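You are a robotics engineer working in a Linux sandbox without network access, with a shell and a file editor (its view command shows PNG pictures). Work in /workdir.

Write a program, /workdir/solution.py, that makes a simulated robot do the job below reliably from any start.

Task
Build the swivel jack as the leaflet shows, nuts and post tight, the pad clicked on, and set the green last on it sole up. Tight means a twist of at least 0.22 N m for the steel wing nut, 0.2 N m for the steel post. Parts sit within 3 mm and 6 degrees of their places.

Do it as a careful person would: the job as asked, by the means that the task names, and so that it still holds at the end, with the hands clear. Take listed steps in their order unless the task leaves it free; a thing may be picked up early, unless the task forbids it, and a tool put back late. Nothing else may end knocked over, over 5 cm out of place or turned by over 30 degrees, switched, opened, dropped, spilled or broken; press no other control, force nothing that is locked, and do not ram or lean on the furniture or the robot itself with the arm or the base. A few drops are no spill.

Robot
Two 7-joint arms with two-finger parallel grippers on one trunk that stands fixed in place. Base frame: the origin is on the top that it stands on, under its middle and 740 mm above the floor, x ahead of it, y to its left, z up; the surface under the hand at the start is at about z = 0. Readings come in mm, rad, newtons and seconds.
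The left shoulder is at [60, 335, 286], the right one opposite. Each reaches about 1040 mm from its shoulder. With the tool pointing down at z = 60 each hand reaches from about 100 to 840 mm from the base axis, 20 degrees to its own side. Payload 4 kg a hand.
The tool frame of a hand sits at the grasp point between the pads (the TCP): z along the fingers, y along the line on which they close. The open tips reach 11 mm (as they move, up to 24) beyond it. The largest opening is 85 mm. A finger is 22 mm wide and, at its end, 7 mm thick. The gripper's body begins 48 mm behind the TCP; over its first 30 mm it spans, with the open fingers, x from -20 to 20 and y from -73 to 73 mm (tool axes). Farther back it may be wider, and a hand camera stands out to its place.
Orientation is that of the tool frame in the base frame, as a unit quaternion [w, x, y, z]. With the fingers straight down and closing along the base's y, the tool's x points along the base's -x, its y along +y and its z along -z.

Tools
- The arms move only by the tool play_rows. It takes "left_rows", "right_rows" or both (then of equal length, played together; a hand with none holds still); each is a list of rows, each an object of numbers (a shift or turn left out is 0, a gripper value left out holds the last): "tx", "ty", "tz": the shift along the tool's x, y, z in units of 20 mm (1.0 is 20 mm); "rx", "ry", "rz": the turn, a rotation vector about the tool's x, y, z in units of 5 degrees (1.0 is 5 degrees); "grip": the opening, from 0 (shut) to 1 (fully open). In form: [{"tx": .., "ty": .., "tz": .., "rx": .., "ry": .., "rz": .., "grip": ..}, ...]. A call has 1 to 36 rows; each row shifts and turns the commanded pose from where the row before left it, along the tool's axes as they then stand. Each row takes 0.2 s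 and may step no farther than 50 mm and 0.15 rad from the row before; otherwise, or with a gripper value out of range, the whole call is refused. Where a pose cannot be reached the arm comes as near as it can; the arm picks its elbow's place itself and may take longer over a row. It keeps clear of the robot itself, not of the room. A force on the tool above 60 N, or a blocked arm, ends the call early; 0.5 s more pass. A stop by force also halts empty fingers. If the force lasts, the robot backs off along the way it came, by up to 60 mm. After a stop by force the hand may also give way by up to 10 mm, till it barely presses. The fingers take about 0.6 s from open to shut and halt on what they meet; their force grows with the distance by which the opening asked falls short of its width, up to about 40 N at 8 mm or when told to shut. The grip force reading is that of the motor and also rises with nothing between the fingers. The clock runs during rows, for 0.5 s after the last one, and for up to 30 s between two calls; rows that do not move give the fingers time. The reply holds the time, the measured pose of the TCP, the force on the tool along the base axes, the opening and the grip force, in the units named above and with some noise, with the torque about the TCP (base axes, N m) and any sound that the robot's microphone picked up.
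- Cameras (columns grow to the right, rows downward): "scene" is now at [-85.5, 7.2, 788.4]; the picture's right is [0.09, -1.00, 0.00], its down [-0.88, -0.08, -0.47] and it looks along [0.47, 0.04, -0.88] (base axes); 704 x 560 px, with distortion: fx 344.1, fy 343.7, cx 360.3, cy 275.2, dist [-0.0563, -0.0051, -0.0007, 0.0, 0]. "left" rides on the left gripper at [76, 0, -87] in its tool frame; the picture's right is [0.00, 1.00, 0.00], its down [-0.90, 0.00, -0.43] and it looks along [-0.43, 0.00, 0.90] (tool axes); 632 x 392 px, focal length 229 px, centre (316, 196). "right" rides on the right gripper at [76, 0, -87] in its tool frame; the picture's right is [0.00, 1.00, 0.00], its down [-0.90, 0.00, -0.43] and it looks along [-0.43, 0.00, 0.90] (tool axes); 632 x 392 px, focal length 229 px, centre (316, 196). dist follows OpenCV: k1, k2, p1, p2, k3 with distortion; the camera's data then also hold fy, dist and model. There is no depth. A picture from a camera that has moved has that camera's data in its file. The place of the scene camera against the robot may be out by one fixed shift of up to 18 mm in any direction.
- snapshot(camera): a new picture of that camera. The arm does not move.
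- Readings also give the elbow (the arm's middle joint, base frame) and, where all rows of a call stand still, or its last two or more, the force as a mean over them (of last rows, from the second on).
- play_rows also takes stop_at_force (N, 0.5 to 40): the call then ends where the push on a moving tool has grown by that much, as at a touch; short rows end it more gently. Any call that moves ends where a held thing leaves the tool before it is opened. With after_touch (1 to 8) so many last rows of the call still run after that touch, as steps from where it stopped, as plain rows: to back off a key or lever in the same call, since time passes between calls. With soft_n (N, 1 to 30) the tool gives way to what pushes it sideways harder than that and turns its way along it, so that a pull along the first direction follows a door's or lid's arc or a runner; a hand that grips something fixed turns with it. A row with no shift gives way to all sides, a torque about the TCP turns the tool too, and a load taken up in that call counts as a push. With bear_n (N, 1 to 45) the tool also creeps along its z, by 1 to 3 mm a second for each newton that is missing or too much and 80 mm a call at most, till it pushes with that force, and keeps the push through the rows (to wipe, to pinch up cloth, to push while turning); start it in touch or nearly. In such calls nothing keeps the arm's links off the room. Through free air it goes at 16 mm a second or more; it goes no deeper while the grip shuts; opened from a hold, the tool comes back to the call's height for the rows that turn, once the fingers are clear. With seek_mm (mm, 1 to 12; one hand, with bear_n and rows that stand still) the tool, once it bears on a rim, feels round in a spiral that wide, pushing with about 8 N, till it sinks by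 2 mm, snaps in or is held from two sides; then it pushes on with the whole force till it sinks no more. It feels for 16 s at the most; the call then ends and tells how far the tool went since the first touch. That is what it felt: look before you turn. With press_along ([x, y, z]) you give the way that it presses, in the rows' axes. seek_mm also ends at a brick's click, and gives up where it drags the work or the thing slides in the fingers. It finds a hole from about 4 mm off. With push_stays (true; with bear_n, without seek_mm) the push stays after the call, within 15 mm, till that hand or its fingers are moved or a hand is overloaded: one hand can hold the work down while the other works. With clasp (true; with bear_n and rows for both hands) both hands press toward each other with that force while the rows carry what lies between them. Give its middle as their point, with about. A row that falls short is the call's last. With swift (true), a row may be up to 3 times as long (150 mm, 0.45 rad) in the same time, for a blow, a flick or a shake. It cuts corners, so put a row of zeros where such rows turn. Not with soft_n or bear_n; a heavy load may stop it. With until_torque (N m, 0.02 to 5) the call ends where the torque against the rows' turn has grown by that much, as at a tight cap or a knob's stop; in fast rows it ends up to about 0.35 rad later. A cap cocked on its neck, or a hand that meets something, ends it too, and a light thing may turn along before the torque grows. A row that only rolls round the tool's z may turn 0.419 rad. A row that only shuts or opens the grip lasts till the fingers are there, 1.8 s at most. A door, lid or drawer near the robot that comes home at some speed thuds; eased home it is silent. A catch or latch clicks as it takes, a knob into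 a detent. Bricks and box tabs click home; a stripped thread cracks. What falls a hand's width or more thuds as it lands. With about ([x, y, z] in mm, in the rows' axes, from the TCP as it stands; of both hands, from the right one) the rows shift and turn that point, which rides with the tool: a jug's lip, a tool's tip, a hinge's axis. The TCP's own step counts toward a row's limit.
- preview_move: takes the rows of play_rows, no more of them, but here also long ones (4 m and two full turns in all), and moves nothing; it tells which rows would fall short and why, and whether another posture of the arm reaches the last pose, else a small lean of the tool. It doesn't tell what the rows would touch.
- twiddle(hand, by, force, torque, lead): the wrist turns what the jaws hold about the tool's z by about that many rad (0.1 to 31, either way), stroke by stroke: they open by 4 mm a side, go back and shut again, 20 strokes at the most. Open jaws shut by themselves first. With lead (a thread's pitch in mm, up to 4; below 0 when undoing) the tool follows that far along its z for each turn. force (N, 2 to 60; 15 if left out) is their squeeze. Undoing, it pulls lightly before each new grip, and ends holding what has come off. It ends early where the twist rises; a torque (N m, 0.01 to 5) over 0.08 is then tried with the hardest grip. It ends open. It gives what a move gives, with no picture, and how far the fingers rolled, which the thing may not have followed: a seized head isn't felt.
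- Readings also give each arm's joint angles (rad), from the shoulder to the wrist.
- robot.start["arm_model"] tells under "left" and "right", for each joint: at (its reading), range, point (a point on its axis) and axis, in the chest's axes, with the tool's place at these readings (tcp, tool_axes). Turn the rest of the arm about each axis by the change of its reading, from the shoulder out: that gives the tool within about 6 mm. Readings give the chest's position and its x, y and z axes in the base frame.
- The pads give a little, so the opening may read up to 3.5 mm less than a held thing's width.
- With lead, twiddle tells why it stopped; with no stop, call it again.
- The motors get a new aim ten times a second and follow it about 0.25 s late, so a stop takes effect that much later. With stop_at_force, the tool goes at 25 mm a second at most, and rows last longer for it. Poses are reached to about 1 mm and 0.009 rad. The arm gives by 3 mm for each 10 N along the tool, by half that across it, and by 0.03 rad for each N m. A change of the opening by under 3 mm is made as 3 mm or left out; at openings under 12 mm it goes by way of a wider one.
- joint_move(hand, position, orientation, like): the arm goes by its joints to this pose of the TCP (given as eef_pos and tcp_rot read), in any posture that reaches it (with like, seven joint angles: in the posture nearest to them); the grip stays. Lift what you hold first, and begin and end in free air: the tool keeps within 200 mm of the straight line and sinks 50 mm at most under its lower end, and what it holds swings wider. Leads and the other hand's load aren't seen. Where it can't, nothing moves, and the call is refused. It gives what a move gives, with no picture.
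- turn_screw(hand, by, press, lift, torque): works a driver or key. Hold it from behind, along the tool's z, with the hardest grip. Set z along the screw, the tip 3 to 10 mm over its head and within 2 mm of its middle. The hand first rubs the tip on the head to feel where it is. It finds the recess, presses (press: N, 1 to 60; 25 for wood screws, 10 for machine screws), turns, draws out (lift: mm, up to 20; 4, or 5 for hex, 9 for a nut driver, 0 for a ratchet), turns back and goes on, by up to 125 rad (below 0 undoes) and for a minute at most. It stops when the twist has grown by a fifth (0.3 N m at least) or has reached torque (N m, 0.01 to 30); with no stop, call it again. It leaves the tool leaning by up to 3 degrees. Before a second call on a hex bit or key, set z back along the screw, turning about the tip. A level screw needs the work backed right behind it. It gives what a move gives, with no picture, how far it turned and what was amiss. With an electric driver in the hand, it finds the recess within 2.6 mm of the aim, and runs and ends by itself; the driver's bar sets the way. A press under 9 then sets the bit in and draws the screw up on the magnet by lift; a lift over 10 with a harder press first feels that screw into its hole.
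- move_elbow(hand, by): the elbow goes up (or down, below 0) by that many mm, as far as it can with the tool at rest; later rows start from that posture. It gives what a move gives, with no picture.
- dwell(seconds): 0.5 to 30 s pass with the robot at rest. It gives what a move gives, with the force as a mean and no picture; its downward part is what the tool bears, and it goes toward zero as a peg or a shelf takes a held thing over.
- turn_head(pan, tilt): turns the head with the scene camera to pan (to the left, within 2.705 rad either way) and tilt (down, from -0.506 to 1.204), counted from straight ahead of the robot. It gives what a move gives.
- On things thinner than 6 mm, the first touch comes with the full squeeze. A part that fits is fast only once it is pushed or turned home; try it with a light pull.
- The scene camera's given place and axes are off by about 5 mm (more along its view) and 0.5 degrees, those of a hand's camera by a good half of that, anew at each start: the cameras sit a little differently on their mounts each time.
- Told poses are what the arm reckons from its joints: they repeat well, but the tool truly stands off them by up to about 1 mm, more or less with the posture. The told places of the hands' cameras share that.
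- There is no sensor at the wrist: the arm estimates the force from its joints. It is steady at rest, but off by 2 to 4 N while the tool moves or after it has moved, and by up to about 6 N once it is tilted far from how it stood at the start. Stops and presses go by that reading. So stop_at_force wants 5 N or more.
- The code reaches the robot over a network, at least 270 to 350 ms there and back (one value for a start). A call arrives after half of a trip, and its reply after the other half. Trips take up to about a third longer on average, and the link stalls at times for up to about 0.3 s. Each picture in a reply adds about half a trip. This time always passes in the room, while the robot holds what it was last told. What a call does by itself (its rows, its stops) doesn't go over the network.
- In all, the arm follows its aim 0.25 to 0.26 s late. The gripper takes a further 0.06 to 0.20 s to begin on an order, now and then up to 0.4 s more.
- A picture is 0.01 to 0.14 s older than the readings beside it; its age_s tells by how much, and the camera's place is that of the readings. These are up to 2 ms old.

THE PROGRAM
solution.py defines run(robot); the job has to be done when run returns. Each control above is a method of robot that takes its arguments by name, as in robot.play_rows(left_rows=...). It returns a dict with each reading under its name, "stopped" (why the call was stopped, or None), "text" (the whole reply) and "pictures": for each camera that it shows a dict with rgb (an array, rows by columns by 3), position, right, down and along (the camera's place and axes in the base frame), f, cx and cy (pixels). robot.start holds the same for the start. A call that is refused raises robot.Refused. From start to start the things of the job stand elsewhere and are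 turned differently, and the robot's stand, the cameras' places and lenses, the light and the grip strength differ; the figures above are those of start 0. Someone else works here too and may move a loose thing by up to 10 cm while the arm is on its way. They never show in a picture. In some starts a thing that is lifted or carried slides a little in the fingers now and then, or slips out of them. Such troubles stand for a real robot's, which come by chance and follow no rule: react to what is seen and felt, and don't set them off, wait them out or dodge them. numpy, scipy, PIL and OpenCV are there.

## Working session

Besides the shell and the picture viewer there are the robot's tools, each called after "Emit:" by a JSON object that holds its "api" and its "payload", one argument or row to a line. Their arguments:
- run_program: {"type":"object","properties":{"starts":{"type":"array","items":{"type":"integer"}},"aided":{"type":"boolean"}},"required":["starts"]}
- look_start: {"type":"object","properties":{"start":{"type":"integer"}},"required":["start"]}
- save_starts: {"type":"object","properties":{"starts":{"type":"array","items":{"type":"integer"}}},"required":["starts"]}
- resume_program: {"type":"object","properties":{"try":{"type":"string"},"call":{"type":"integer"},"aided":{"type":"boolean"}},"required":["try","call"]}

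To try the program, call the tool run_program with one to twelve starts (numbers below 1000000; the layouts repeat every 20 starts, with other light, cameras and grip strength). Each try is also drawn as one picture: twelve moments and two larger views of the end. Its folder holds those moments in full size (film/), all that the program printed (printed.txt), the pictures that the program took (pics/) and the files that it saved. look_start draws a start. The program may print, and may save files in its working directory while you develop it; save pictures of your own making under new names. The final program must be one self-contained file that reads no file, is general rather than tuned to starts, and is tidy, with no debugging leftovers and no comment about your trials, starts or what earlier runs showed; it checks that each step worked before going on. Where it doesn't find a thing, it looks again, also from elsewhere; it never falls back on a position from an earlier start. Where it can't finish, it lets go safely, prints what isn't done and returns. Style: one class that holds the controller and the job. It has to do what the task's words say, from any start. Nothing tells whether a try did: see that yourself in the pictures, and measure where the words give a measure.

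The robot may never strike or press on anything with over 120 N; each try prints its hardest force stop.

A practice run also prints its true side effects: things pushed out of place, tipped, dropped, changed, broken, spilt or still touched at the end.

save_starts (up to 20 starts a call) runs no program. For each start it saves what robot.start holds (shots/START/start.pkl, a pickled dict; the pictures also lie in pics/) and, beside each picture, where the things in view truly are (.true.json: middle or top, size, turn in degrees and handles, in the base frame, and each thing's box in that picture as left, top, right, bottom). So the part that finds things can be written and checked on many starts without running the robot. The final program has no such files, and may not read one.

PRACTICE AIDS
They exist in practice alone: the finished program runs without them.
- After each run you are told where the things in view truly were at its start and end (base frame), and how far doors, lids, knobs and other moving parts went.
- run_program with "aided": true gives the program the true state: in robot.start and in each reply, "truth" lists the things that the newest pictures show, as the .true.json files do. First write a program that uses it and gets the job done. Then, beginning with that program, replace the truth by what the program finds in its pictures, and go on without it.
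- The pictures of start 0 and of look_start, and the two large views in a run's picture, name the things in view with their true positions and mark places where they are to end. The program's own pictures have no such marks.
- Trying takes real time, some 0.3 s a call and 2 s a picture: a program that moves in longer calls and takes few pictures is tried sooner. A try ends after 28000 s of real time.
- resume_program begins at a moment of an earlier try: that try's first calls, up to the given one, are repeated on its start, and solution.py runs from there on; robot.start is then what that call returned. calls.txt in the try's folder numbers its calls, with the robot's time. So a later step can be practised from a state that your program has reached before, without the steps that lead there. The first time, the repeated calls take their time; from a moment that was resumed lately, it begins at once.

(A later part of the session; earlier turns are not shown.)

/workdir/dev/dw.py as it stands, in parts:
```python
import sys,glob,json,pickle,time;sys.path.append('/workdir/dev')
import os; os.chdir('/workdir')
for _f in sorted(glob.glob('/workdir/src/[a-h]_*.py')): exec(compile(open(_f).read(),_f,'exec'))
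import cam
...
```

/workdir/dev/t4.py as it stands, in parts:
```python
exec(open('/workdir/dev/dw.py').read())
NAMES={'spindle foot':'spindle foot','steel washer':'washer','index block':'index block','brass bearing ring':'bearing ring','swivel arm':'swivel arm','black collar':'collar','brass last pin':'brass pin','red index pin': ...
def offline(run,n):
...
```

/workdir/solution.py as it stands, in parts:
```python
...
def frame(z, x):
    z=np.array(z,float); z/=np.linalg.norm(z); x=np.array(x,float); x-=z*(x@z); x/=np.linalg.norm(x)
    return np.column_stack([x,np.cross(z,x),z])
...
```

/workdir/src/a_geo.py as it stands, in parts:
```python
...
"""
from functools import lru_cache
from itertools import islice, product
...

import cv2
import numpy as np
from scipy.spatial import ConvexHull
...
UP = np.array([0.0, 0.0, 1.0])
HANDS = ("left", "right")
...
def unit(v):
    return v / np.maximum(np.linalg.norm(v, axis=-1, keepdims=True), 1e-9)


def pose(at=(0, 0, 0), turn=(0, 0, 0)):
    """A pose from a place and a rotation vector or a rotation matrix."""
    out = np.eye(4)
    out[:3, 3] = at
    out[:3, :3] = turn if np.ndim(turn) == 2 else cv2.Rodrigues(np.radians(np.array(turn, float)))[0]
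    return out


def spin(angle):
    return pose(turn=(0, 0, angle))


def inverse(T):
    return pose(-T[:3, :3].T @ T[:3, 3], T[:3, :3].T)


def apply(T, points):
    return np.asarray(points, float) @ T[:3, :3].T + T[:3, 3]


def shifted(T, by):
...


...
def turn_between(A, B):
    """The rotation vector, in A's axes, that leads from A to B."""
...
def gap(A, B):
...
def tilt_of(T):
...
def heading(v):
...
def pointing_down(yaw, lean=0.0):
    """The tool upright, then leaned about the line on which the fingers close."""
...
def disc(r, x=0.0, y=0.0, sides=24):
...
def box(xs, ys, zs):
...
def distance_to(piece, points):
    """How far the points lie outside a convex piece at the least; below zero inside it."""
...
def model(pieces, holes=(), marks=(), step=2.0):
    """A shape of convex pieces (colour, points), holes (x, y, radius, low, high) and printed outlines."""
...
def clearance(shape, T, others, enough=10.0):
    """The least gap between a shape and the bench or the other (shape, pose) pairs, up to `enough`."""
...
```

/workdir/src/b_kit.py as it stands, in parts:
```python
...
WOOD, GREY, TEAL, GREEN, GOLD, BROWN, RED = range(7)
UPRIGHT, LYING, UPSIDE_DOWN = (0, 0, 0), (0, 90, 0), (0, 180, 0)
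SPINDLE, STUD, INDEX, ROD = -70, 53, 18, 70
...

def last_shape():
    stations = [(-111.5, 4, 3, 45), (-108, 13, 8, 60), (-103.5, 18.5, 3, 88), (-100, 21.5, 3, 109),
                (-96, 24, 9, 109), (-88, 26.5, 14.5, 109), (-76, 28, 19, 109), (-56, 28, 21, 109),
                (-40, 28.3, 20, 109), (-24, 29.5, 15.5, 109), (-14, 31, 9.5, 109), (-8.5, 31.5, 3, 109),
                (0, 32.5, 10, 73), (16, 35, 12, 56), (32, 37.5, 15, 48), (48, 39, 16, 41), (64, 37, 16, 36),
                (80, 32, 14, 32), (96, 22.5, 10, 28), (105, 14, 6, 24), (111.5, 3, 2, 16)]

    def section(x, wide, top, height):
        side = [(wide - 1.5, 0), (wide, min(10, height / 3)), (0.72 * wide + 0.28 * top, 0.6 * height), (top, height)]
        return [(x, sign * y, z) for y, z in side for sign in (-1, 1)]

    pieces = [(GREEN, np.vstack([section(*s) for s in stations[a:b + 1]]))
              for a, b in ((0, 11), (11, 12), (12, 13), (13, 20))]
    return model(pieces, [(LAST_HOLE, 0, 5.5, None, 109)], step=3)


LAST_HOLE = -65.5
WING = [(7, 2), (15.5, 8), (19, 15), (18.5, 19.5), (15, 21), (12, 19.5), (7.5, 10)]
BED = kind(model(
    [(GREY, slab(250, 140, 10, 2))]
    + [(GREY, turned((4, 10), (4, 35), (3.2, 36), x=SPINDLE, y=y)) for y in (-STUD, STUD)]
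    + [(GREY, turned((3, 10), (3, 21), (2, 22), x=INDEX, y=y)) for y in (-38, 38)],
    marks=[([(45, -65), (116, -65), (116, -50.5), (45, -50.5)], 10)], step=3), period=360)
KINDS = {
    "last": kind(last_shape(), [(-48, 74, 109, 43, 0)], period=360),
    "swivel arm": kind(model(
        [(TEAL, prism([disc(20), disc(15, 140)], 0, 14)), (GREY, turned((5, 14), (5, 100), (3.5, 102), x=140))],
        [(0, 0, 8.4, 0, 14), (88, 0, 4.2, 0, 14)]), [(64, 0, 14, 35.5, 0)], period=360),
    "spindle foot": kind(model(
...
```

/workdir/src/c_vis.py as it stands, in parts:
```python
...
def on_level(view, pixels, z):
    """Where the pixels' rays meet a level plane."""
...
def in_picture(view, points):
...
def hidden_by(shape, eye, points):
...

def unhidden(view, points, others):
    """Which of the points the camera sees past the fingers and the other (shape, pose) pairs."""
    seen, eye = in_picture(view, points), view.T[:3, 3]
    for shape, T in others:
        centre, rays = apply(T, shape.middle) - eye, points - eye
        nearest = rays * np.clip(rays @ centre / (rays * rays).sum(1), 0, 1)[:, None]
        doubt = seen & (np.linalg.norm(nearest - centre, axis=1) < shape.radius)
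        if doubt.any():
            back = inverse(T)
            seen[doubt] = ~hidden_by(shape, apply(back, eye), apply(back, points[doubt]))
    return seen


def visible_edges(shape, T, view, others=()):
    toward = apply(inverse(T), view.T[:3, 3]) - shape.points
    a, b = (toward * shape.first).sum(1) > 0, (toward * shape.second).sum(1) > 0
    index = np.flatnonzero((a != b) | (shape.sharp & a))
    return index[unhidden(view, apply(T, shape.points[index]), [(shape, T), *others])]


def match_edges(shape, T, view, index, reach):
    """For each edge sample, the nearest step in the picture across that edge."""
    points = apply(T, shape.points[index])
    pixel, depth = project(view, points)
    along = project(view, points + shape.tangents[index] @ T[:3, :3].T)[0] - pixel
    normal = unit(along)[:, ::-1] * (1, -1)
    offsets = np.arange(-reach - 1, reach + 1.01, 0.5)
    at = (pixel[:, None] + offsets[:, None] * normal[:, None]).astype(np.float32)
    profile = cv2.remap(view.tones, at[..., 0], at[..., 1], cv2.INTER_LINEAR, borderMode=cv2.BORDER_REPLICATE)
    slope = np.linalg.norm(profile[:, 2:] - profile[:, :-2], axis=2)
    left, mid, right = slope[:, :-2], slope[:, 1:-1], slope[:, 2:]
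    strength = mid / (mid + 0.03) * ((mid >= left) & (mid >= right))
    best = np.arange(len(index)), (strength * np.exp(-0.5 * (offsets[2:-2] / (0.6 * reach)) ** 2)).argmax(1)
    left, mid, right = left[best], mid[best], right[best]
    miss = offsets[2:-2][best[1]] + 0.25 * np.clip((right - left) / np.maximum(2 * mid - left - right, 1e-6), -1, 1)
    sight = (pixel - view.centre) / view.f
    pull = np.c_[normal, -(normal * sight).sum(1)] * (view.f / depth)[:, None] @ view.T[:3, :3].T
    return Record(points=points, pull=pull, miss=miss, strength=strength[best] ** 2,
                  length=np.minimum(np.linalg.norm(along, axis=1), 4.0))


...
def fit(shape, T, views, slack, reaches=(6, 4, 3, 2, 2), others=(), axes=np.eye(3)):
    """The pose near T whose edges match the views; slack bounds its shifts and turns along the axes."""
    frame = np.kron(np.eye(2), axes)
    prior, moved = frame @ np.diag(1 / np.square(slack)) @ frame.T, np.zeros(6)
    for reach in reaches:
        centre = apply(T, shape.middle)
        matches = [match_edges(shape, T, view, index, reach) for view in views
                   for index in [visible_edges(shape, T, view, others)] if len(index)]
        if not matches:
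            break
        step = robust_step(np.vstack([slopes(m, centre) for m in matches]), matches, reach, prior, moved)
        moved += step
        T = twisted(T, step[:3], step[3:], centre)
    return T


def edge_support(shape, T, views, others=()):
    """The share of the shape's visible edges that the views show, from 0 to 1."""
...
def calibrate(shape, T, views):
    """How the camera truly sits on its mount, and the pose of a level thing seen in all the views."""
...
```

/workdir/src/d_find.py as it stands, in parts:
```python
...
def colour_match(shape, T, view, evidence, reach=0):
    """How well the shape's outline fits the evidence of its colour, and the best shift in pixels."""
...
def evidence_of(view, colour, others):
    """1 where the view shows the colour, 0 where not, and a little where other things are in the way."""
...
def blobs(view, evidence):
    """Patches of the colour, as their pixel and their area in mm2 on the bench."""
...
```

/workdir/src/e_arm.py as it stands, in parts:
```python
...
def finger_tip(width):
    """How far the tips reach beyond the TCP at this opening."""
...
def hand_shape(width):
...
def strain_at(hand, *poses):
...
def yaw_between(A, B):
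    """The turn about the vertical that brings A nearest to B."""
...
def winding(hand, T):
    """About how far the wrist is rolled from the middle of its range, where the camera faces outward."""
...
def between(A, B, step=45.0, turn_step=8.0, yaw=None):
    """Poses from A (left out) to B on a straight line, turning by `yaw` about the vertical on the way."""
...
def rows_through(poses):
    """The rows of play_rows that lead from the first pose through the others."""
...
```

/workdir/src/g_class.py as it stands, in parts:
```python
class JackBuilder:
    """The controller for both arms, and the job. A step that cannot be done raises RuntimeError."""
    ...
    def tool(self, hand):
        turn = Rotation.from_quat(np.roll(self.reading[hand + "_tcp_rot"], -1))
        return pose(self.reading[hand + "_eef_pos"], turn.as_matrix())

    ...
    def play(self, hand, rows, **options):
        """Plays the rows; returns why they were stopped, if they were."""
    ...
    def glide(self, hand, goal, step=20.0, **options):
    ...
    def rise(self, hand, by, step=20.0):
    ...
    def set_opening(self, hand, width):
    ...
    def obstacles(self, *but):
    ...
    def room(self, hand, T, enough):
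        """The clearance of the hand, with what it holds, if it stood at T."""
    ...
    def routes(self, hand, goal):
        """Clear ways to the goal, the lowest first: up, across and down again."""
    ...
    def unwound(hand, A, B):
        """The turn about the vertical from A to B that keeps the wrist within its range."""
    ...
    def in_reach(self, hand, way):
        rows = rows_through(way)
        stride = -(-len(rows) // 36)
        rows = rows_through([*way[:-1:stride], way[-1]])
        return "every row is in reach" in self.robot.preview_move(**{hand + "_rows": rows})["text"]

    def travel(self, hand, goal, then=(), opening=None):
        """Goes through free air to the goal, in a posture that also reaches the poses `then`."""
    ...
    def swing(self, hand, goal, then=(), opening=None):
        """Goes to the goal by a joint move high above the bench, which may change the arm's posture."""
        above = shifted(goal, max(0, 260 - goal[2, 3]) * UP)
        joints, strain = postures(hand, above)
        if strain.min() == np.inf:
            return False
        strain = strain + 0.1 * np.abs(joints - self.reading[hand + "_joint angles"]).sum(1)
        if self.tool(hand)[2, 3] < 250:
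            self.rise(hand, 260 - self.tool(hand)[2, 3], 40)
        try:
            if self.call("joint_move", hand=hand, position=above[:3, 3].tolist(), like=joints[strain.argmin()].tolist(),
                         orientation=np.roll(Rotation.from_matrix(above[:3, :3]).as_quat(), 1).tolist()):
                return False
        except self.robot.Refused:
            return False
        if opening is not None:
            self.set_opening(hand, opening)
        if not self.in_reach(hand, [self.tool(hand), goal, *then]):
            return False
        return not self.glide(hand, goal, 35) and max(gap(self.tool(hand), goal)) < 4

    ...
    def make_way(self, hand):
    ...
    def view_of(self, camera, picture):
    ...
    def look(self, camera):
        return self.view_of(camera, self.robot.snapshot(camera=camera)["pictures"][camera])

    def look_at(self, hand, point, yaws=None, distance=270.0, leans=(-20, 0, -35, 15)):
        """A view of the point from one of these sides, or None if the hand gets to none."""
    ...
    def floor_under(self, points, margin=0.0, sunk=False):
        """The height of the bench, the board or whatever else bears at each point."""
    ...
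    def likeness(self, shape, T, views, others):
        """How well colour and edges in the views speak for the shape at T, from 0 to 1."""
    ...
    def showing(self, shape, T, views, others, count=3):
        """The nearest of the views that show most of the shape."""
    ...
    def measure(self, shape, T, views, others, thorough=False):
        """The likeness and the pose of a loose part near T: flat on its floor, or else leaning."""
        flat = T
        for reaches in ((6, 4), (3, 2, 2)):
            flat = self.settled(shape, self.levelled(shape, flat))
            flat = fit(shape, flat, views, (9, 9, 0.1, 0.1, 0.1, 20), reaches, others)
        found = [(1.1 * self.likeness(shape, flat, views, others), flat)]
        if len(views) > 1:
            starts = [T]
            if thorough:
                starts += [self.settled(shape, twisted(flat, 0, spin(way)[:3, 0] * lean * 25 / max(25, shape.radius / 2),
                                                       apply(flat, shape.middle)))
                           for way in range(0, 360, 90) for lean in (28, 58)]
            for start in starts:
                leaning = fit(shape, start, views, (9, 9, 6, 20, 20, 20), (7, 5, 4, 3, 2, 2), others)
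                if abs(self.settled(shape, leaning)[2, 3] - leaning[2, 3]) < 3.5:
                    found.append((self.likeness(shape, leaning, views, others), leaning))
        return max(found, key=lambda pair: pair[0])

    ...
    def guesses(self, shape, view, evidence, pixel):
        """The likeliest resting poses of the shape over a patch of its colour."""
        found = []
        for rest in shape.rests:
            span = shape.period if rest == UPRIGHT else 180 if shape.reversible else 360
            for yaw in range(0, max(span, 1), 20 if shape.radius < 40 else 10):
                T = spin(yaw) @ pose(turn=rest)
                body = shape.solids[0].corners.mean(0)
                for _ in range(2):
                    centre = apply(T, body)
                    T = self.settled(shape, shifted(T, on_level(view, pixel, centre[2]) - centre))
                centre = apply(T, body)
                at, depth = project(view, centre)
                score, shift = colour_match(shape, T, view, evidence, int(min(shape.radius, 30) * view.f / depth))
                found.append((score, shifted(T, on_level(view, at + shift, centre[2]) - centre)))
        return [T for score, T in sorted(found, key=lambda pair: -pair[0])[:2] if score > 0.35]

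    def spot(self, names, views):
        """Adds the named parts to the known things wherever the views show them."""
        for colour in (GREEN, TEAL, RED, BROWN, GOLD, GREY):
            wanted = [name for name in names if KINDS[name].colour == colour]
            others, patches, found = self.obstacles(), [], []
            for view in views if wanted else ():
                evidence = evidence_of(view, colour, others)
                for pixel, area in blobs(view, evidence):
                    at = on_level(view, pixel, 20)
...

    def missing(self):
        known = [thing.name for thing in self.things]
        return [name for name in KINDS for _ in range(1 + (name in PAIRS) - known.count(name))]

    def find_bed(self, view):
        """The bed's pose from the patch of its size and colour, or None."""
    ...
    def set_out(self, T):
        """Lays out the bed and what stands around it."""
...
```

View /workdir/view/a.png

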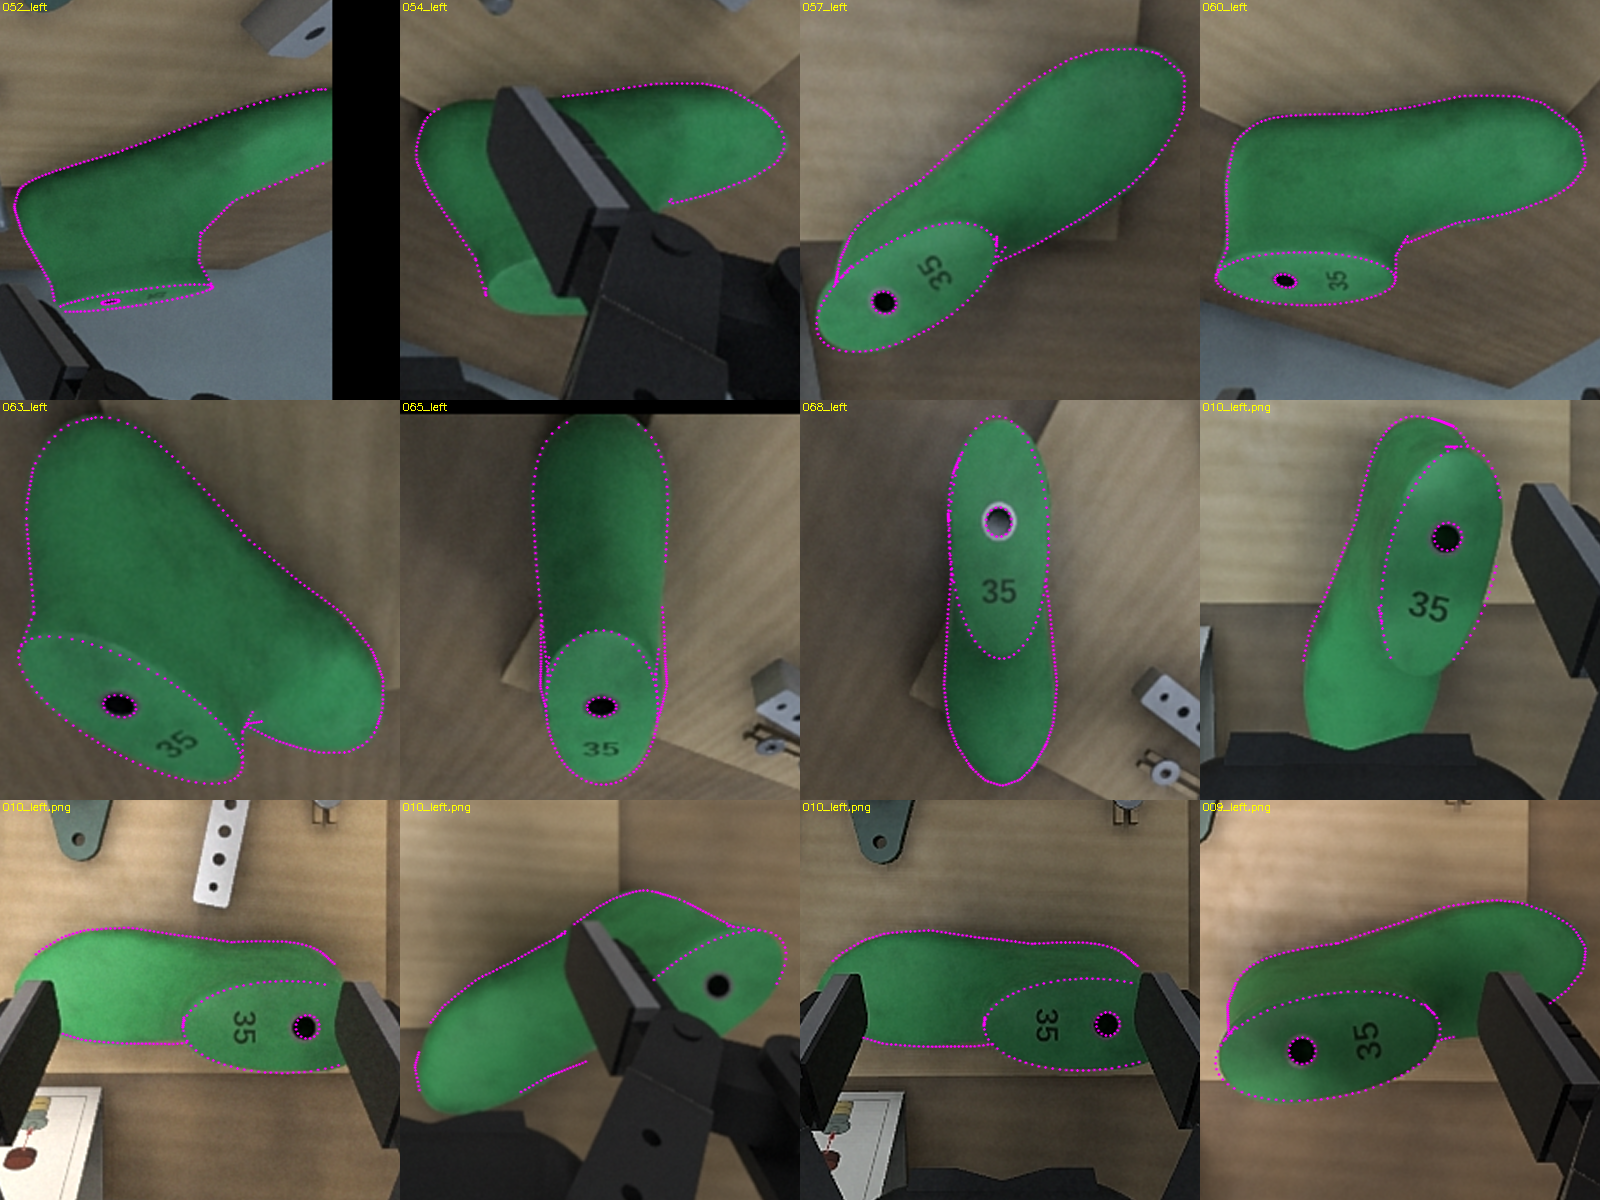

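```bash
cd /workdir; python3 - <<'EOF'
s=open('src/b_kit.py').read()
a=s.index('def last_shape'); b=s.index('LAST_HOLE = ')
s=s[:a]+'''def last_shape():
    """The last on its sole with the toe along x: level slices of the heel, upright ones of the forefoot."""
    def heel(z, back, front, wide, fullness):
        around = disc(1, sides=28)
        x, y = (np.sign(around) * np.abs(around) ** (2 / fullness)).T
        return np.c_[(back + front) / 2 + (front - back) / 2 * x, wide * y, np.full(28, z)]

    def forefoot(x, wide, low, high):
        side = (0.86, 0), (0.97, 0.1), (1, 0.3), (0.92, 0.55), (0.72, 0.8), (0.35, 0.97)
        return [(x, sign * wide * y, low + (high - low) * z) for y, z in side for sign in (-1, 1)]

    rear = [heel(*row) for row in ((0, -106, 0, 27.5, 3), (12, -112, -4, 29.5, 2.8), (38, -111, 5, 28, 2.5),
                                   (65, -105, 3, 25, 2.2), (90, -100, -7.5, 21.5, 2))]
    neck = [heel(z, -101, -7.5, 21.5, 2) for z in (85, LAST_HEIGHT)]
    front = [forefoot(*row) for row in (
        (-50, 28, 0, 65), (-20, 32, 0, 72), (0, 35, 0, 71), (16, 36.5, 0, 57), (32, 39.5, 0, 46), (48, 40, 0, 42),
        (64, 39, 0, 38), (80, 34.5, 1, 34), (95, 25.5, 5, 30.5), (105, 17.5, 5, 27), (111.5, 4, 7, 19))]
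    pieces = rear, neck, front[:3], front[2:5], front[4:]
    return model([(GREEN, np.vstack(piece)) for piece in pieces], [(LAST_HOLE, 0, 5.5, None, LAST_HEIGHT)], step=3)


'''+s[b:]
s=s.replace("LAST_HOLE = -65.5","LAST_HOLE, LAST_HEIGHT = -65.5, 109")
s=s.replace("[(-48, 74, 109, 43, 0)]","[(-50, 86, 109, 43, 0)]")
open('src/b_kit.py','w').write(s)

s=open('src/c_vis.py').read()
a=s.index('def unhidden'); b=s.index('def match_edges')
s=s[:a]+'''def unhidden(view, points, others):
    """Which of the points the camera sees past the fingers and the other (shape, pose) pairs."""
    seen, eye = in_picture(view, points), view.T[:3, 3]
    low, high = np.minimum(points.min(0), eye), np.maximum(points.max(0), eye)
    for shape, T in others:
        corners = apply(T, shape.corners)
        if (corners.min(0) < high).all() and (corners.max(0) > low).all() and seen.any():
            back = inverse(T)
            seen[seen] = ~hidden_by(shape, apply(back, eye), apply(back, points[seen]))
    return seen


def visible_edges(shape, T, view, others=()):
    toward = apply(inverse(T), view.T[:3, 3]) - shape.points
    a, b = (toward * shape.first).sum(1) > 0, (toward * shape.second).sum(1) > 0
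    index = np.flatnonzero((a != b) | (shape.sharp & a))
    return index[unhidden(view, apply(T, shape.points[index]), [(shape, T), *others])]


def in_the_way(shape, T, views, others):
    """Those of the others that hide some of the shape in one of the views."""
    points = apply(T, shape.skin[::5])
    ends = np.vstack([points, *(view.T[:3, 3] for view in views)])
    low, high = ends.min(0), ends.max(0)
    return [(other, place) for other, place in others for corners in [apply(place, other.corners)]
            if (corners.min(0) < high).all() and (corners.max(0) > low + 0.5).all() for back in [inverse(place)]
            if any(hidden_by(other, apply(back, view.T[:3, 3]), apply(back, points)).any() for view in views)]


'''+s[b:]
s=s.replace('''    prior, moved = frame @ np.diag(1 / np.square(slack)) @ frame.T, np.zeros(6)
''','''    prior, moved = frame @ np.diag(1 / np.square(slack)) @ frame.T, np.zeros(6)
    others = in_the_way(shape, T, views, others)
''')
open('src/c_vis.py','w').write(s)

s=open('src/g_class.py').read()
a=s.index('    def spot('); b=s.index('    def missing')
s=s[:a]+'''    def candidates(self, names, views, others):
        """Likely poses of parts of one colour, best first, as (likeness in one view, name, pose)."""
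        patches, tried, found = [], [], []
        for view in views:
            evidence = evidence_of(view, KINDS[names[0]].colour, others)
            for pixel, area in blobs(view, evidence):
                at = on_level(view, pixel, 20)
                if 50 < area < 30000 and (np.abs(at[:2] - (280, 100)) < (380, 700)).all():
                    patches.append((np.linalg.norm(at - view.T[:3, 3]) / area ** 0.25, at, area, pixel, view, evidence))
        for _, at, area, pixel, view, evidence in sorted(patches, key=lambda patch: patch[0]):
            if sum(np.linalg.norm(at - earlier) < 25 for earlier in tried) < 2:
                tried.append(at)
                for name in dict.fromkeys(names):
                    shape = KINDS[name]
                    for T in self.guesses(shape, view, evidence, pixel) if 0.1 < area / shape.radius ** 2 < 7 else ():
                        T = fit(shape, T, [view], (9, 9, 0.1, 0.1, 0.1, 20), (5, 3, 2))
                        score = colour_match(shape, T, view, evidence, 1)[0] * edge_support(shape, T, [view], others)
                        found.append((score, name, T))
        return sorted(found, key=lambda entry: -entry[0])

    def spot(self, names, views):
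        """Adds the named parts to the known things wherever the views show them."""
        for colour in (GREEN, TEAL, RED, BROWN, GOLD, GREY):
            wanted, others, patches = [name for name in names if KINDS[name].colour == colour], self.obstacles(), []
            for score, name, T in self.candidates(wanted, views, others) if wanted else ():
                shape, at = KINDS[name], apply(T, KINDS[name].middle)
                rivals = [patch for patch in patches if np.linalg.norm(patch.at - at) < 20 + shape.radius / 3]
                seen = self.showing(shape, T, views, others) if score > 0.06 else []
                if seen and len(rivals) < 3 and not any(patch.score > max(0.4, 1.5 * score) for patch in rivals):
                    score, T = self.measure(shape, T, seen, others)
                    patches.append(Record(name=name, shape=shape, T=T, at=at, views=seen, score=score))
            for patch in sorted(patches, key=lambda patch: -patch.score):
                taken = any(distance_to(piece, apply(inverse(thing.T), patch.at)) < 5 for thing in self.things
                            if thing.hand is None and not thing.built for piece in thing.shape.solids)
                if patch.name in wanted and patch.score > 0.06 and not taken:
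                    if patch.score < 0.35:
                        patch.score, patch.T = self.measure(patch.shape, patch.T, patch.views, others, True)
                    if patch.score > 0.16:
                        wanted.remove(patch.name)
                        self.things.append(Record(**vars(patch), hand=None, built=False))

'''+s[b:]
s=s.replace('''        flat = T
        for reaches''','''        flat, others = T, in_the_way(shape, T, views, others)
        for reaches''')
s=s.replace('''[T for score, T in sorted(found, key=lambda pair: -pair[0])[:2] if score > 0.35]''','''[T for score, T in sorted(found, key=lambda pair: -pair[0])[:2] if score > 0.3]''')
open('src/g_class.py','w').write(s)
s=open('src/a_geo.py').read()
s=s.replace("from functools","import os\nfrom functools").replace("import cv2\n",'os.environ.setdefault("OPENBLAS_NUM_THREADS", "1")\n\nimport cv2\n')
open('src/a_geo.py','w').write(s)
EOF
cat > src/h_job.py <<'EOF'
    def survey(self):
        """Finds the bed, calibrates both hand cameras on it and notes where the parts lie."""
        T = self.find_bed(self.view_of("scene", self.robot.start["pictures"]["scene"]))
        for hand, y in product(HANDS, (100, 300, -100)):
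            if T is None:
                self.make_way(hand)
                view = self.look_at(hand, (300, y, 20), distance=380)
                T = self.find_bed(view) if view else None
        if T is None:
            raise RuntimeError("the bed plate was not found")
        self.set_out(T)
        views = []
        for hand, side, nearest in (("right", 1, -130), ("left", -1, -30)):
            self.make_way(hand)
            lookouts = [(260 * side, 150, 180, 300), (260 * side, nearest, 180, 300), (20 * side, 0, 180 + 85 * side, 250),
                        (0, 20 - 70 * side, 180, 280), (0, 0, 180 - 85 * side, 250)]
            seen = [self.look_at(hand, apply(T, (x, y, 0)), [yaw, yaw - 25, yaw + 25], distance)
                    for x, y, yaw, distance in lookouts]
            seen = [view for view in seen if view]
            beds = [place for place in map(self.find_bed, seen[-1:]) if place is not None]
            self.mount[hand], T = calibrate(BED, beds[0] if beds else T, seen)
            if edge_support(BED, T, seen) < 0.25:
                raise RuntimeError(f"the {hand} camera does not see the bed plate clearly")
            self.set_out(T)
            views += seen
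        self.spot(self.missing(), views)

    def loose(self, name, near=None):
        """A loose part of that name; it is searched for from more and more places if none is known."""
        spots = [apply(self.bed.T, (x, y, 0)) for x in (300, 100, -120, -330, 480, -500) for y in (170, 20, -140)]
        if near is not None:
            spots = [near, near] + sorted(spots, key=lambda spot: np.linalg.norm(spot - near))
        views = []
        for number, spot in enumerate([None, *spots]):
            if spot is not None:
                hand = HANDS[spot[1] < 150]
                self.make_way(hand)
                view = self.look_at(hand, spot, list(180 + (-1) ** number * np.array([40, 0, 80, -40])), 250)
                views = (views + [view] * (view is not None))[-3:]
                self.spot(self.missing(), views)
            found = [thing for thing in self.things if thing.name == name and not thing.built]
            if found:
                return max(found, key=lambda thing: thing.score)
        raise RuntimeError(f"the {name} was not found")

    def forget(self, thing):
        self.things = [other for other in self.things if other is not thing]

    def confirm(self, thing, view):
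        """Measures a loose thing again with a new view. False if it is no longer there."""
        others = self.obstacles(thing)
        T = fit(thing.shape, thing.T, [view], (3, 3, 0.5, 1, 1, 5), (6, 4, 3, 2), others)
        views = [view, *thing.views[:2]]
        score, T = self.measure(thing.shape, T, views, others)
        if score < 0.3:
            score, T = self.measure(thing.shape, T, views, others, True)
        fresh = self.likeness(thing.shape, T, [view], others)
        if min(score, fresh) < 0.14 or gap(T, thing.T)[0] > 8 + thing.shape.radius / 2:
            return False
        thing.T, thing.score, thing.views = T, score, views
        return True

    def review(self, view, target):
        """Checks the loose things around the target in a new view, and finds again those that have moved."""
        for thing in [thing for thing in self.things if not thing.built and thing.hand is None]:
            others = self.obstacles(thing)
            if thing is target or (gap(thing.T, target.T)[0] < 110 + thing.shape.radius
                                   and unhidden(view, apply(thing.T, thing.shape.skin[::7]), others).mean() > 0.8):
                if not self.confirm(thing, view):
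                    self.forget(thing)
        self.spot(self.missing(), [view])

    # ------------------------------------------------------------ choosing a grip

    @staticmethod
    def aliases(thing):
        """The poses that describe the thing as it lies, a round one with its x downhill."""
        shape, poses = thing.shape, [thing.T]
        if shape.reversible:
            poses.append(thing.T @ pose(2 * shape.middle * UP, (0, 180, 0)))
            poses = [T for T in poses if T[2, 2] > -0.3]
        if shape.period:
            return poses
        return [T @ spin(heading(-T[2, :3]) if tilt_of(T) > 1 else -heading(T[:3, 0])) for T in poses]

    def grips(self, thing, drop):
        """Ways to hold the thing clear of its floor, as (cost, its pose, the tool in its frame, width)."""
        shape = thing.shape
        for T, (x, low, high, width, facing), yaw, lean, offset in product(
                self.aliases(thing), shape.grips, range(0, 360, 180 if shape.period else 15),
                (0, 12, -12, 24, -24, 36, -36, 43, -43, 50, -50), (0, 5, -5)):
            tip, depth = finger_tip(width), min(15, (high - low) / 2 + 6)
            grip = pose((x, 0, (low + high) / 2)) @ pointing_down(facing + yaw, lean) @ pose((offset, 0, depth - tip))
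            slant = tilt_of(T @ grip @ pose(turn=UPSIDE_DOWN))
            if slant > 57 or offset * lean == 0 != offset:
                continue
            tips = box((-11, 11), np.outer((-1, 1), (width / 2, width / 2 + 15)).ravel(), (tip,))
            grip = shifted(grip, max(0, 1.2 - drop - apply(grip, tips)[:, 2].min()) * UP)
            tips = apply(T @ grip, tips)
            way = unit(T[2, :3] - T[2, :3] @ grip[:3, 1] * grip[:3, 1])
            grip = shifted(grip, way * max(0, (self.floor_under(tips, 1) + 1.2 - tips[:, 2]).max()) / (T[2, :3] @ way))
            line = apply(inverse(grip), np.linspace((x, 0, low), (x, 0, high), 21))
            held = ((np.abs(line[:, 0]) < 10) & (line[:, 2] < tip)).mean() * (high - low)
            if held > 2.2:
                yield (lean / 30) ** 2 + (slant / 40) ** 2 + 5 / held + abs(offset) / 25, T, grip, width

    def fits_at(self, hand, T, opening, others, rises=(0, 12, 30, 55)):
        """Whether the open hand comes down to T without touching anything."""
        return all(clearance(hand_shape(opening), shifted(T, rise * UP), others, 3) > 0.6 for rise in rises)

    def landing(self, hand, thing, place, grip, width, start):
        """The best of the place's seats for this grip, as (cost, the thing's pose there), or None."""
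        options, others = [], self.obstacles(thing)
        for seat, yaw in product(place.seats(), range(0, 360, thing.shape.period or 15)):
            seat = seat @ pose(thing.shape.middle, (0, 0, yaw)) @ pose(-thing.shape.middle)
            T = shifted(seat @ grip, place.drop * UP)
            cost = strain_at(hand, T, shifted(T, (place.entry + 40) * UP)) + abs(self.unwound(hand, start, T)) / 200
            options.append((cost + max(0, abs(winding(hand, T)) - 140) / 15, seat, T))
        for cost, seat, T in sorted(options, key=lambda option: option[0]):
            if cost < 4 and self.fits_at(hand, T, width + 7, others) and clearance(
                    thing.shape, shifted(seat, (place.entry + 2) * UP), others, 3) > -1:
                return cost, seat
        return None

    def plans(self, thing, place):
        """Grips with which one hand can both take the thing and put it in its place, the best first."""
        options, others, landings, ready = [], self.obstacles(thing), {}, []
        for (cost, T, grip, width), hand in product(self.grips(thing, place.drop), place.hands):
            at = T @ grip
            cost += abs(self.unwound(hand, self.tool(hand), at)) / 200 + gap(self.tool(hand), at)[0] / 500
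            options.append((cost + max(0, abs(winding(hand, at)) - 140) / 15, hand, T, grip, width))
        for cost, hand, T, grip, width in sorted(options, key=lambda option: option[0]):
            while ready and ready[0].cost < cost + 0.3:
                yield ready.pop(0)
            at = T @ grip
            cost += strain_at(hand, at, shifted(at, 60 * UP))
            key = hand, *grip[2].round(2), 0 if not thing.shape.period else round(heading(grip[:3, 1]))
            if cost == np.inf or landings.get(key, True) is None:
                continue
            spare = next((spare for spare in (18, 11, 6) if self.fits_at(
                hand, at, min(width + spare, FULLY_OPEN), [*others, (thing.shape, T)])), None)
            if spare is not None and self.fits_at(hand, at, width + 2, others, (0,)):
                landings[key] = self.landing(hand, thing, place, grip, width, at)
                if landings[key] is not None:
                    ready.append(Record(cost=cost + landings[key][0] + (18 - spare) / 10, hand=hand, at=at, grip=grip,
                                        width=width, opening=width + spare, seat=landings[key][1]))
                    ready.sort(key=lambda plan: plan.cost)
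        yield from ready

    # ------------------------------------------------------------ picking up and putting in

    def hover(self, hand, T, least):
        """T raised by at least that much, and until the hand is well clear of everything."""
        poses = [shifted(T, rise * UP) for rise in least + np.arange(0, 121, 10)]
        return next((T for T in poses if self.room(hand, T, 13) > 12), poses[-1])

    def approach(self, thing, place):
        """Brings a hand over the thing and measures it from there. Returns the plan, or None if there is none."""
        for _ in range(4):
            for plan in islice(self.plans(thing, place), 4):
                self.make_way(plan.hand)
                if self.travel(plan.hand, self.hover(plan.hand, plan.at, 65), [plan.at], FULLY_OPEN):
                    break
            else:
                return None
            self.review(self.look(plan.hand), thing)
            if not any(thing is other for other in self.things):
                return None
            over = self.tool(plan.hand)
            for again in islice(self.plans(thing, place), 6):
                if (again.hand == plan.hand and gap(again.at, over)[1] < 13
                        and np.linalg.norm((again.at - over)[:2, 3]) < 15):
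                    return again
        return None

    def take(self, thing, plan):
        """Grips the thing as planned and lifts it. False if the fingers do not find it."""
        hand, start = plan.hand, self.tool(plan.hand)
        above = shifted(plan.at, (start[2, 3] - plan.at[2, 3] - 5) * UP)
        rows = rows_through([start, *between(start, above, 5, 4), *between(above, plan.at, 5)])
        self.set_opening(hand, plan.opening)
        self.play(hand, rows, stop_at_force=9)
        if self.tool(hand)[2, 3] - plan.at[2, 3] < 3:
            self.set_opening(hand, 0)
            if -5 < self.width(hand) - plan.width < 2.5:
                slip = apply(inverse(self.tool(hand)), plan.at[:3, 3]) * (1, 0, 1)
                thing.hand, thing.in_hand, self.held[hand] = hand, shifted(inverse(plan.grip), slip), thing
                self.rise(hand, 40, 15)
                return True
            self.set_opening(hand, plan.opening)
        self.rise(hand, 60)
        return False

    def regard(self, hand, view):
        """Measures how the held thing sits in the fingers. False if it is gone."""
        thing, tool = self.held[hand], self.tool(hand)
        T = fit(thing.shape, tool @ thing.in_hand, [view], (1.5, 1, 0.3, 0.2, 1, 0.3), (6, 4, 3, 2, 2), axes=tool[:3, :3])
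        thing.in_hand = inverse(tool) @ T
        return edge_support(thing.shape, T, [view]) > 0.15

    def refit(self, view, parts):
        """Measures the bed again in a new view, and then the built parts named on it."""
        held = [(thing.shape, self.tool(hand) @ thing.in_hand) for hand, thing in self.held.items() if thing]
        level = pose((*self.bed.T[:2, 3], 12), (0, 0, heading(self.bed.T[:3, 0])))
        self.bed.T = fit(BED, level, [view], (1.5, 1.5, 0.3, 0.01, 0.01, 0.3), (5, 3, 2, 2), self.obstacles(self.bed) + held)
        for thing in self.things:
            if thing.built and thing is not self.bed:
                thing.T = self.bed.T @ thing.on_bed
        for thing in parts:
            if thing is not self.bed:
                thing.T = fit(thing.shape, thing.T, [view], (0.4, 0.4, 0.02, 0.01, 0.01, 0.5), (3, 2, 2),
                              self.obstacles(thing) + held)
                thing.on_bed = inverse(self.bed.T) @ thing.T

    def aim(self, hand, place, seat):
        """Looks at the held thing over its place. Returns the tool's pose that seats it, or None if it is lost."""
        thing = self.held[hand]
        goal = seat @ inverse(thing.in_hand)
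        if not self.travel(hand, self.hover(hand, goal, place.entry + 40), [goal]):
            return None
        view = self.look(hand)
        if not self.regard(hand, view):
            return None
        self.refit(view, place.on)
        now = self.tool(hand) @ thing.in_hand
        exact = min(place.seats(), key=lambda T: gap(T, seat)[0])
        turn = yaw_between(exact, now)
        if thing.shape.period:
            turn = thing.shape.period * round(turn / thing.shape.period)
        return pose(exact[:3, 3], (spin(turn) @ exact)[:3, :3]) @ inverse(thing.in_hand)

    def lower(self, hand, goal, entry, beyond):
        """Lowers the held thing onto its shaft or into its hole. Returns how far the tool stays above the goal."""
        mouth = shifted(goal, (entry + 3) * UP)
        self.glide(hand, mouth, 12)
        start, end = self.tool(hand), shifted(goal, -beyond * UP)
        inside = shifted(goal, max(entry - 4, -beyond) * UP)
        way = [start, shifted(mouth, -UP), *between(shifted(mouth, -UP), inside, 1.5), *between(inside, end, 5)]
        self.play(hand, rows_through(way), stop_at_force=10)
        return self.tool(hand)[2, 3] - goal[2, 3]

    def feel_in(self, hand, goal, force=12):
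        """Feels for the hole that the held thing has missed and pushes it in."""
        self.rise(hand, 2)
        self.play(hand, [{}] * 3, bear_n=force, seek_mm=4, press_along=(-self.tool(hand)[2, :3]).tolist())
        return self.tool(hand)[2, 3] - goal[2, 3]

    def let_go(self, hand, rise):
        thing = self.held[hand]
        thing.T, thing.hand, self.held[hand] = self.tool(hand) @ thing.in_hand, None, None
        self.set_opening(hand, self.width(hand) + 9)
        self.rise(hand, rise)

    def seated(self, thing, hand, T):
        """Looks whether the thing that was let go sits at T, and if so counts it as built."""
        view = self.look(hand)
        thing.built, thing.on_bed = True, inverse(self.bed.T) @ T
        self.refit(view, [thing])
        thing.built = edge_support(thing.shape, thing.T, [view], self.obstacles(thing)) > 0.15
        return thing.built

    def place_on(self, base, x, y, z, entry, drop=0.0):
        """A place over a point of a built part, z above the bed's underside, reached `entry` below first touch."""
        def seats():
            return [pose((*apply(base.T, (x, y, 0))[:2], self.bed.T[2, 3] + z), self.bed.T[:3, :3])]
        return Record(seats=seats, on=[base], entry=entry, drop=drop, hands=HANDS)

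    def fit_part(self, name, place):
        """Fetches a part of that name and puts it in its place."""
        near = None
        for _ in range(6):
            thing = self.loose(name, near)
            near = thing.T[:3, 3]
            plan = self.approach(thing, place)
            if plan is None or not self.take(thing, plan):
                continue
            hand = plan.hand
            goal = self.aim(hand, place, plan.seat)
            if goal is None:
                raise RuntimeError("lost")
            short = self.lower(hand, goal, place.entry, 0.7 - place.drop * 1.25)
            if short > place.drop + 3:
                short = self.feel_in(hand, goal)
            if short > place.drop + 3:
                raise RuntimeError("stuck")
            seat = goal @ thing.in_hand
            self.let_go(hand, place.entry + 45)
            if self.seated(thing, hand, seat):
                return thing
            raise RuntimeError("not seated")
        raise RuntimeError(f"the {name} could not be put in its place")

    def build(self):
        self.survey()
        self.fit_part("index block", self.place_on(self.bed, INDEX, 0, 10, 12))
        self.fit_part("spindle foot", self.place_on(self.bed, SPINDLE, 0, 10, 26))
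        for y in (-STUD, STUD):
            self.fit_part("washer", self.place_on(self.bed, SPINDLE, y, 20, 16, drop=3))


EOF
cat > dev/harness.py <<'EOF'

# ---- dev harness
import pickle, time, traceback, sys
np.set_printoptions(suppress=True, precision=1, linewidth=220)
def rv(T): return np.r_[T[:3,3],np.degrees(Rotation.from_matrix(T[:3,:3]).as_rotvec())]
class Proxy:
    def __init__(s, robot, base=0):
        s.r=robot; s.start=robot.start; s.Refused=robot.Refused; s.n=base; s.rec=[s.strip(robot.start)]; s.f=open('log.txt','w'); s.t=robot.start.get('time_s',0); s.cpu=time.process_time()
    def strip(s,o): return {k:({c:{a:b for a,b in p.items() if a!='rgb'} for c,p in v.items()} if k=='pictures' else v) for k,v in o.items()}
    def log(s,*a): print(*a,file=s.f,flush=True)
    def __getattr__(s,name):
        def f(**kw):
            cpu=time.process_time()-s.cpu
            try: o=getattr(s.r,name)(**kw)
            except s.Refused as e: s.log('REFUSED',name,e); s.rec.append(str(e)); raise
            s.rec.append(s.strip(o)); s.cpu=time.process_time()
            s.n+= name!='preview_move' or 0
            h=kw.get('hand') or ('left' if 'left_rows' in kw else 'right'); opt={k:(len(v) if k.endswith('rows') else v) for k,v in kw.items() if k not in('position','orientation','like','press_along')}
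            if h+'_eef_pos' in o:
                s.t=o['time_s']; extra=[l for l in o['text'].split('\n') if not l.startswith(('left','right','time_s','chest','head','truth'))]
                s.log(f"#{s.n} t{s.t:.1f} c{cpu:.1f} {name} {opt} p{o[h+'_eef_pos']} F{o[h+'_wrist_force']} M{o[h+'_moment']} w{o[h+'_gripper_width']} g{o[h+'_grasp_force']} q{np.round(o[h+'_joint angles'],1).tolist()}",' '.join(extra)[:330])
            else: s.log(f"#{s.n} c{cpu:.1f} {name} {opt}", o['text'][:200].replace('\n',' ') if name!='snapshot' and 'every row is in' not in o['text'] else '')
            return o
        return f
def state_of(J):
    def th(t): return {k:v for k,v in vars(t).items() if k not in('shape','views')}
    return dict(mount=J.mount,wood=J.wood,home=J.fixtures[-1][1],things=[th(t) for t in J.things])
def restore(J,st):
    J.mount,J.wood=st['mount'],st['wood']; J.set_out(st['home']); J.things=[Record(**t,shape=KINDS.get(t['name'],BED),views=[]) for t in st['things']]; J.bed=J.things[0]
    for t in J.things:
        if t.hand: J.held[t.hand]=t
def brief(x):
    if isinstance(x,np.ndarray) and x.shape==(4,4): return str(rv(x))
    if isinstance(x,Record):
        if hasattr(x,'name') and hasattr(x,'T'): return f"<{x.name} {rv(x.T)} s{getattr(x,'score',0):.2f}>"
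        if hasattr(x,'grip'): return f"<plan {x.hand} c{x.cost:.1f} at{rv(x.at)[:3]} lean{tilt_of(x.grip@pose(turn=(0,180,0))):.0f} slant{tilt_of(x.at@pose(turn=(0,180,0))):.0f} open{x.opening}>"
        return '.'
    if isinstance(x,(float,np.floating)): return f'{x:.2f}'
    if isinstance(x,(list,tuple)): return '['+' '.join(map(brief,x[:4]))+']'
    return str(x)[:40]
def instrument(J,P):
    def wrap(name):
        g=getattr(J,name)
        def f(*a,**k):
            before={id(t):(t.T,getattr(t,'in_hand',None)) for t in J.things}; bed=J.bed.T if J.bed else None
            r=g(*a,**k); extra=''
            if name=='regard':
                t=J.held[a[0]]; o=before[id(t)][1]; extra=f"moved {t.in_hand[:3,3]-o[:3,3]} turn {o[:3,:3]@turn_between(o,t.in_hand)} sup {edge_support(t.shape,J.tool(a[0])@t.in_hand,[a[1]]):.2f}"
            if name=='refit': extra=' '.join(f"{t.name} {t.T[:3,3]-before[id(t)][0][:3,3]} yaw{yaw_between(before[id(t)][0],t.T):.2f} sup{edge_support(t.shape,t.T,[a[0]],J.obstacles(t)):.2f}" for t in [J.bed]+[p for p in a[1] if p is not J.bed])
            if name=='confirm': extra=f"by {a[0].T[:3,3]-before[id(a[0])][0][:3,3]}"
            if name=='spot': extra=' '.join(brief(t) for t in J.things if id(t) not in before)
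            if name!='spot' or extra: P.log('   ',name,' '.join(map(brief,a)) if name not in('refit','spot') else '','->',brief(r),extra)
            if name in STEPS: pickle.dump(state_of(J),open(f'state_{P.n}.pkl','wb')); P.log('=====',name,brief(a[0]) if a else '',f'done at call {P.n} t {P.t}')
            return r
        setattr(J,name,f)
    for name in TRACED+STEPS:
        if hasattr(J,name): wrap(name)
STEPS=['survey','fit_part','screw_on']
TRACED=['spot','confirm','approach','take','regard','refit','aim','lower','feel_in','seated','swing','hand_over','tighten','stage']
def run(robot):
    P=Proxy(robot,RESUME[0] if RESUME else 0); J=JackBuilder(P); instrument(J,P)
    try:
        if RESUME: restore(J,pickle.loads(RESUME[1]))
        script(J,P)
    except Exception:
        P.log(traceback.format_exc()); print(traceback.format_exc()[-300:])
    finally:
        pickle.dump(state_of(J),open(f'state_{P.n}.pkl','wb')); pickle.dump(P.rec,open('replies.pkl','wb')); P.log('end',P.n,'cpu',time.process_time())
EOF
cat > dev/mk.py <<'EOF'
"""mk.py [script.py [run call]] : builds solution.py; 'final' builds it without the harness"""
import sys,glob
src=''.join(open(f).read() for f in sorted(glob.glob('/workdir/src/[a-h]_*.py')))
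if sys.argv[1:]==['final']: out=src+open('/workdir/src/z_run.py').read()
else:
    out=src+open('/workdir/dev/harness.py').read()
    out+=open(sys.argv[1]).read() if len(sys.argv)>1 else 'def script(J,P): J.build()\n'
    out+='RESUME=%r\n'%(None if len(sys.argv)<3 else (int(sys.argv[3]),open(f'/workdir/runs/{sys.argv[2]}/state_{sys.argv[3]}.pkl','rb').read()),)
open('/workdir/solution.py','w').write(out); compile(out,'s','exec')
EOF
python3 dev/t4.py 1 4 7 | tail -3; cat > dev/t6.py <<'EOF'
__name__='x'
exec(open('/workdir/dev/t4.py').read()); exec(open('dev/harness.py').read())
for n in (1,7):
    J,V=offline('009',n); J.spot(J.missing(),V)
    for name,a in (('index block',(INDEX,0,10,12)),('spindle foot',(SPINDLE,0,10,26)),('washer',(SPINDLE,-53,20,16,3)),('bearing ring',(SPINDLE,0,28,39)),('index pin',(INDEX,0,20,30)),('wing nut',(SPINDLE,53,24,12)),('brass pin',(SPINDLE,0,72,14))):
        th=[t for t in J.things if t.name==name]
        if th:
            t=time.time(); p=list(islice(J.plans(th[0],J.place_on(J.bed,*a)),2)); print(name,'%.1f'%(time.time()-t),brief(p))
            if p: t=time.time(); w=next(J.routes(p[0].hand,J.hover(p[0].hand,p[0].at,65)),[]); print('   route',len(w),'%.1f'%(time.time()-t))
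EOF
python3 dev/t6.py
```

```text
Traceback (most recent call last):
  File "/workdir/dev/t4.py", line 1, in <module>
    exec(open('/workdir/dev/dw.py').read())
    ~~~~^^^^^^^^^^^^^^^^^^^^^^^^^^^^^^^^^^^
  File "<string>", line 3, in <module>
  File "/workdir/src/h_job.py", line 1
    def survey(self):
IndentationError: unexpected indent
Traceback (most recent call last):
  File "/workdir/dev/t6.py", line 2, in <module>
    exec(open('/workdir/dev/t4.py').read()); exec(open('dev/harness.py').read())
    ~~~~^^^^^^^^^^^^^^^^^^^^^^^^^^^^^^^^^^^
  File "<string>", line 1, in <module>
  File "<string>", line 3, in <module>
  File "/workdir/src/h_job.py", line 1
    def survey(self):
IndentationError: unexpected indent
```

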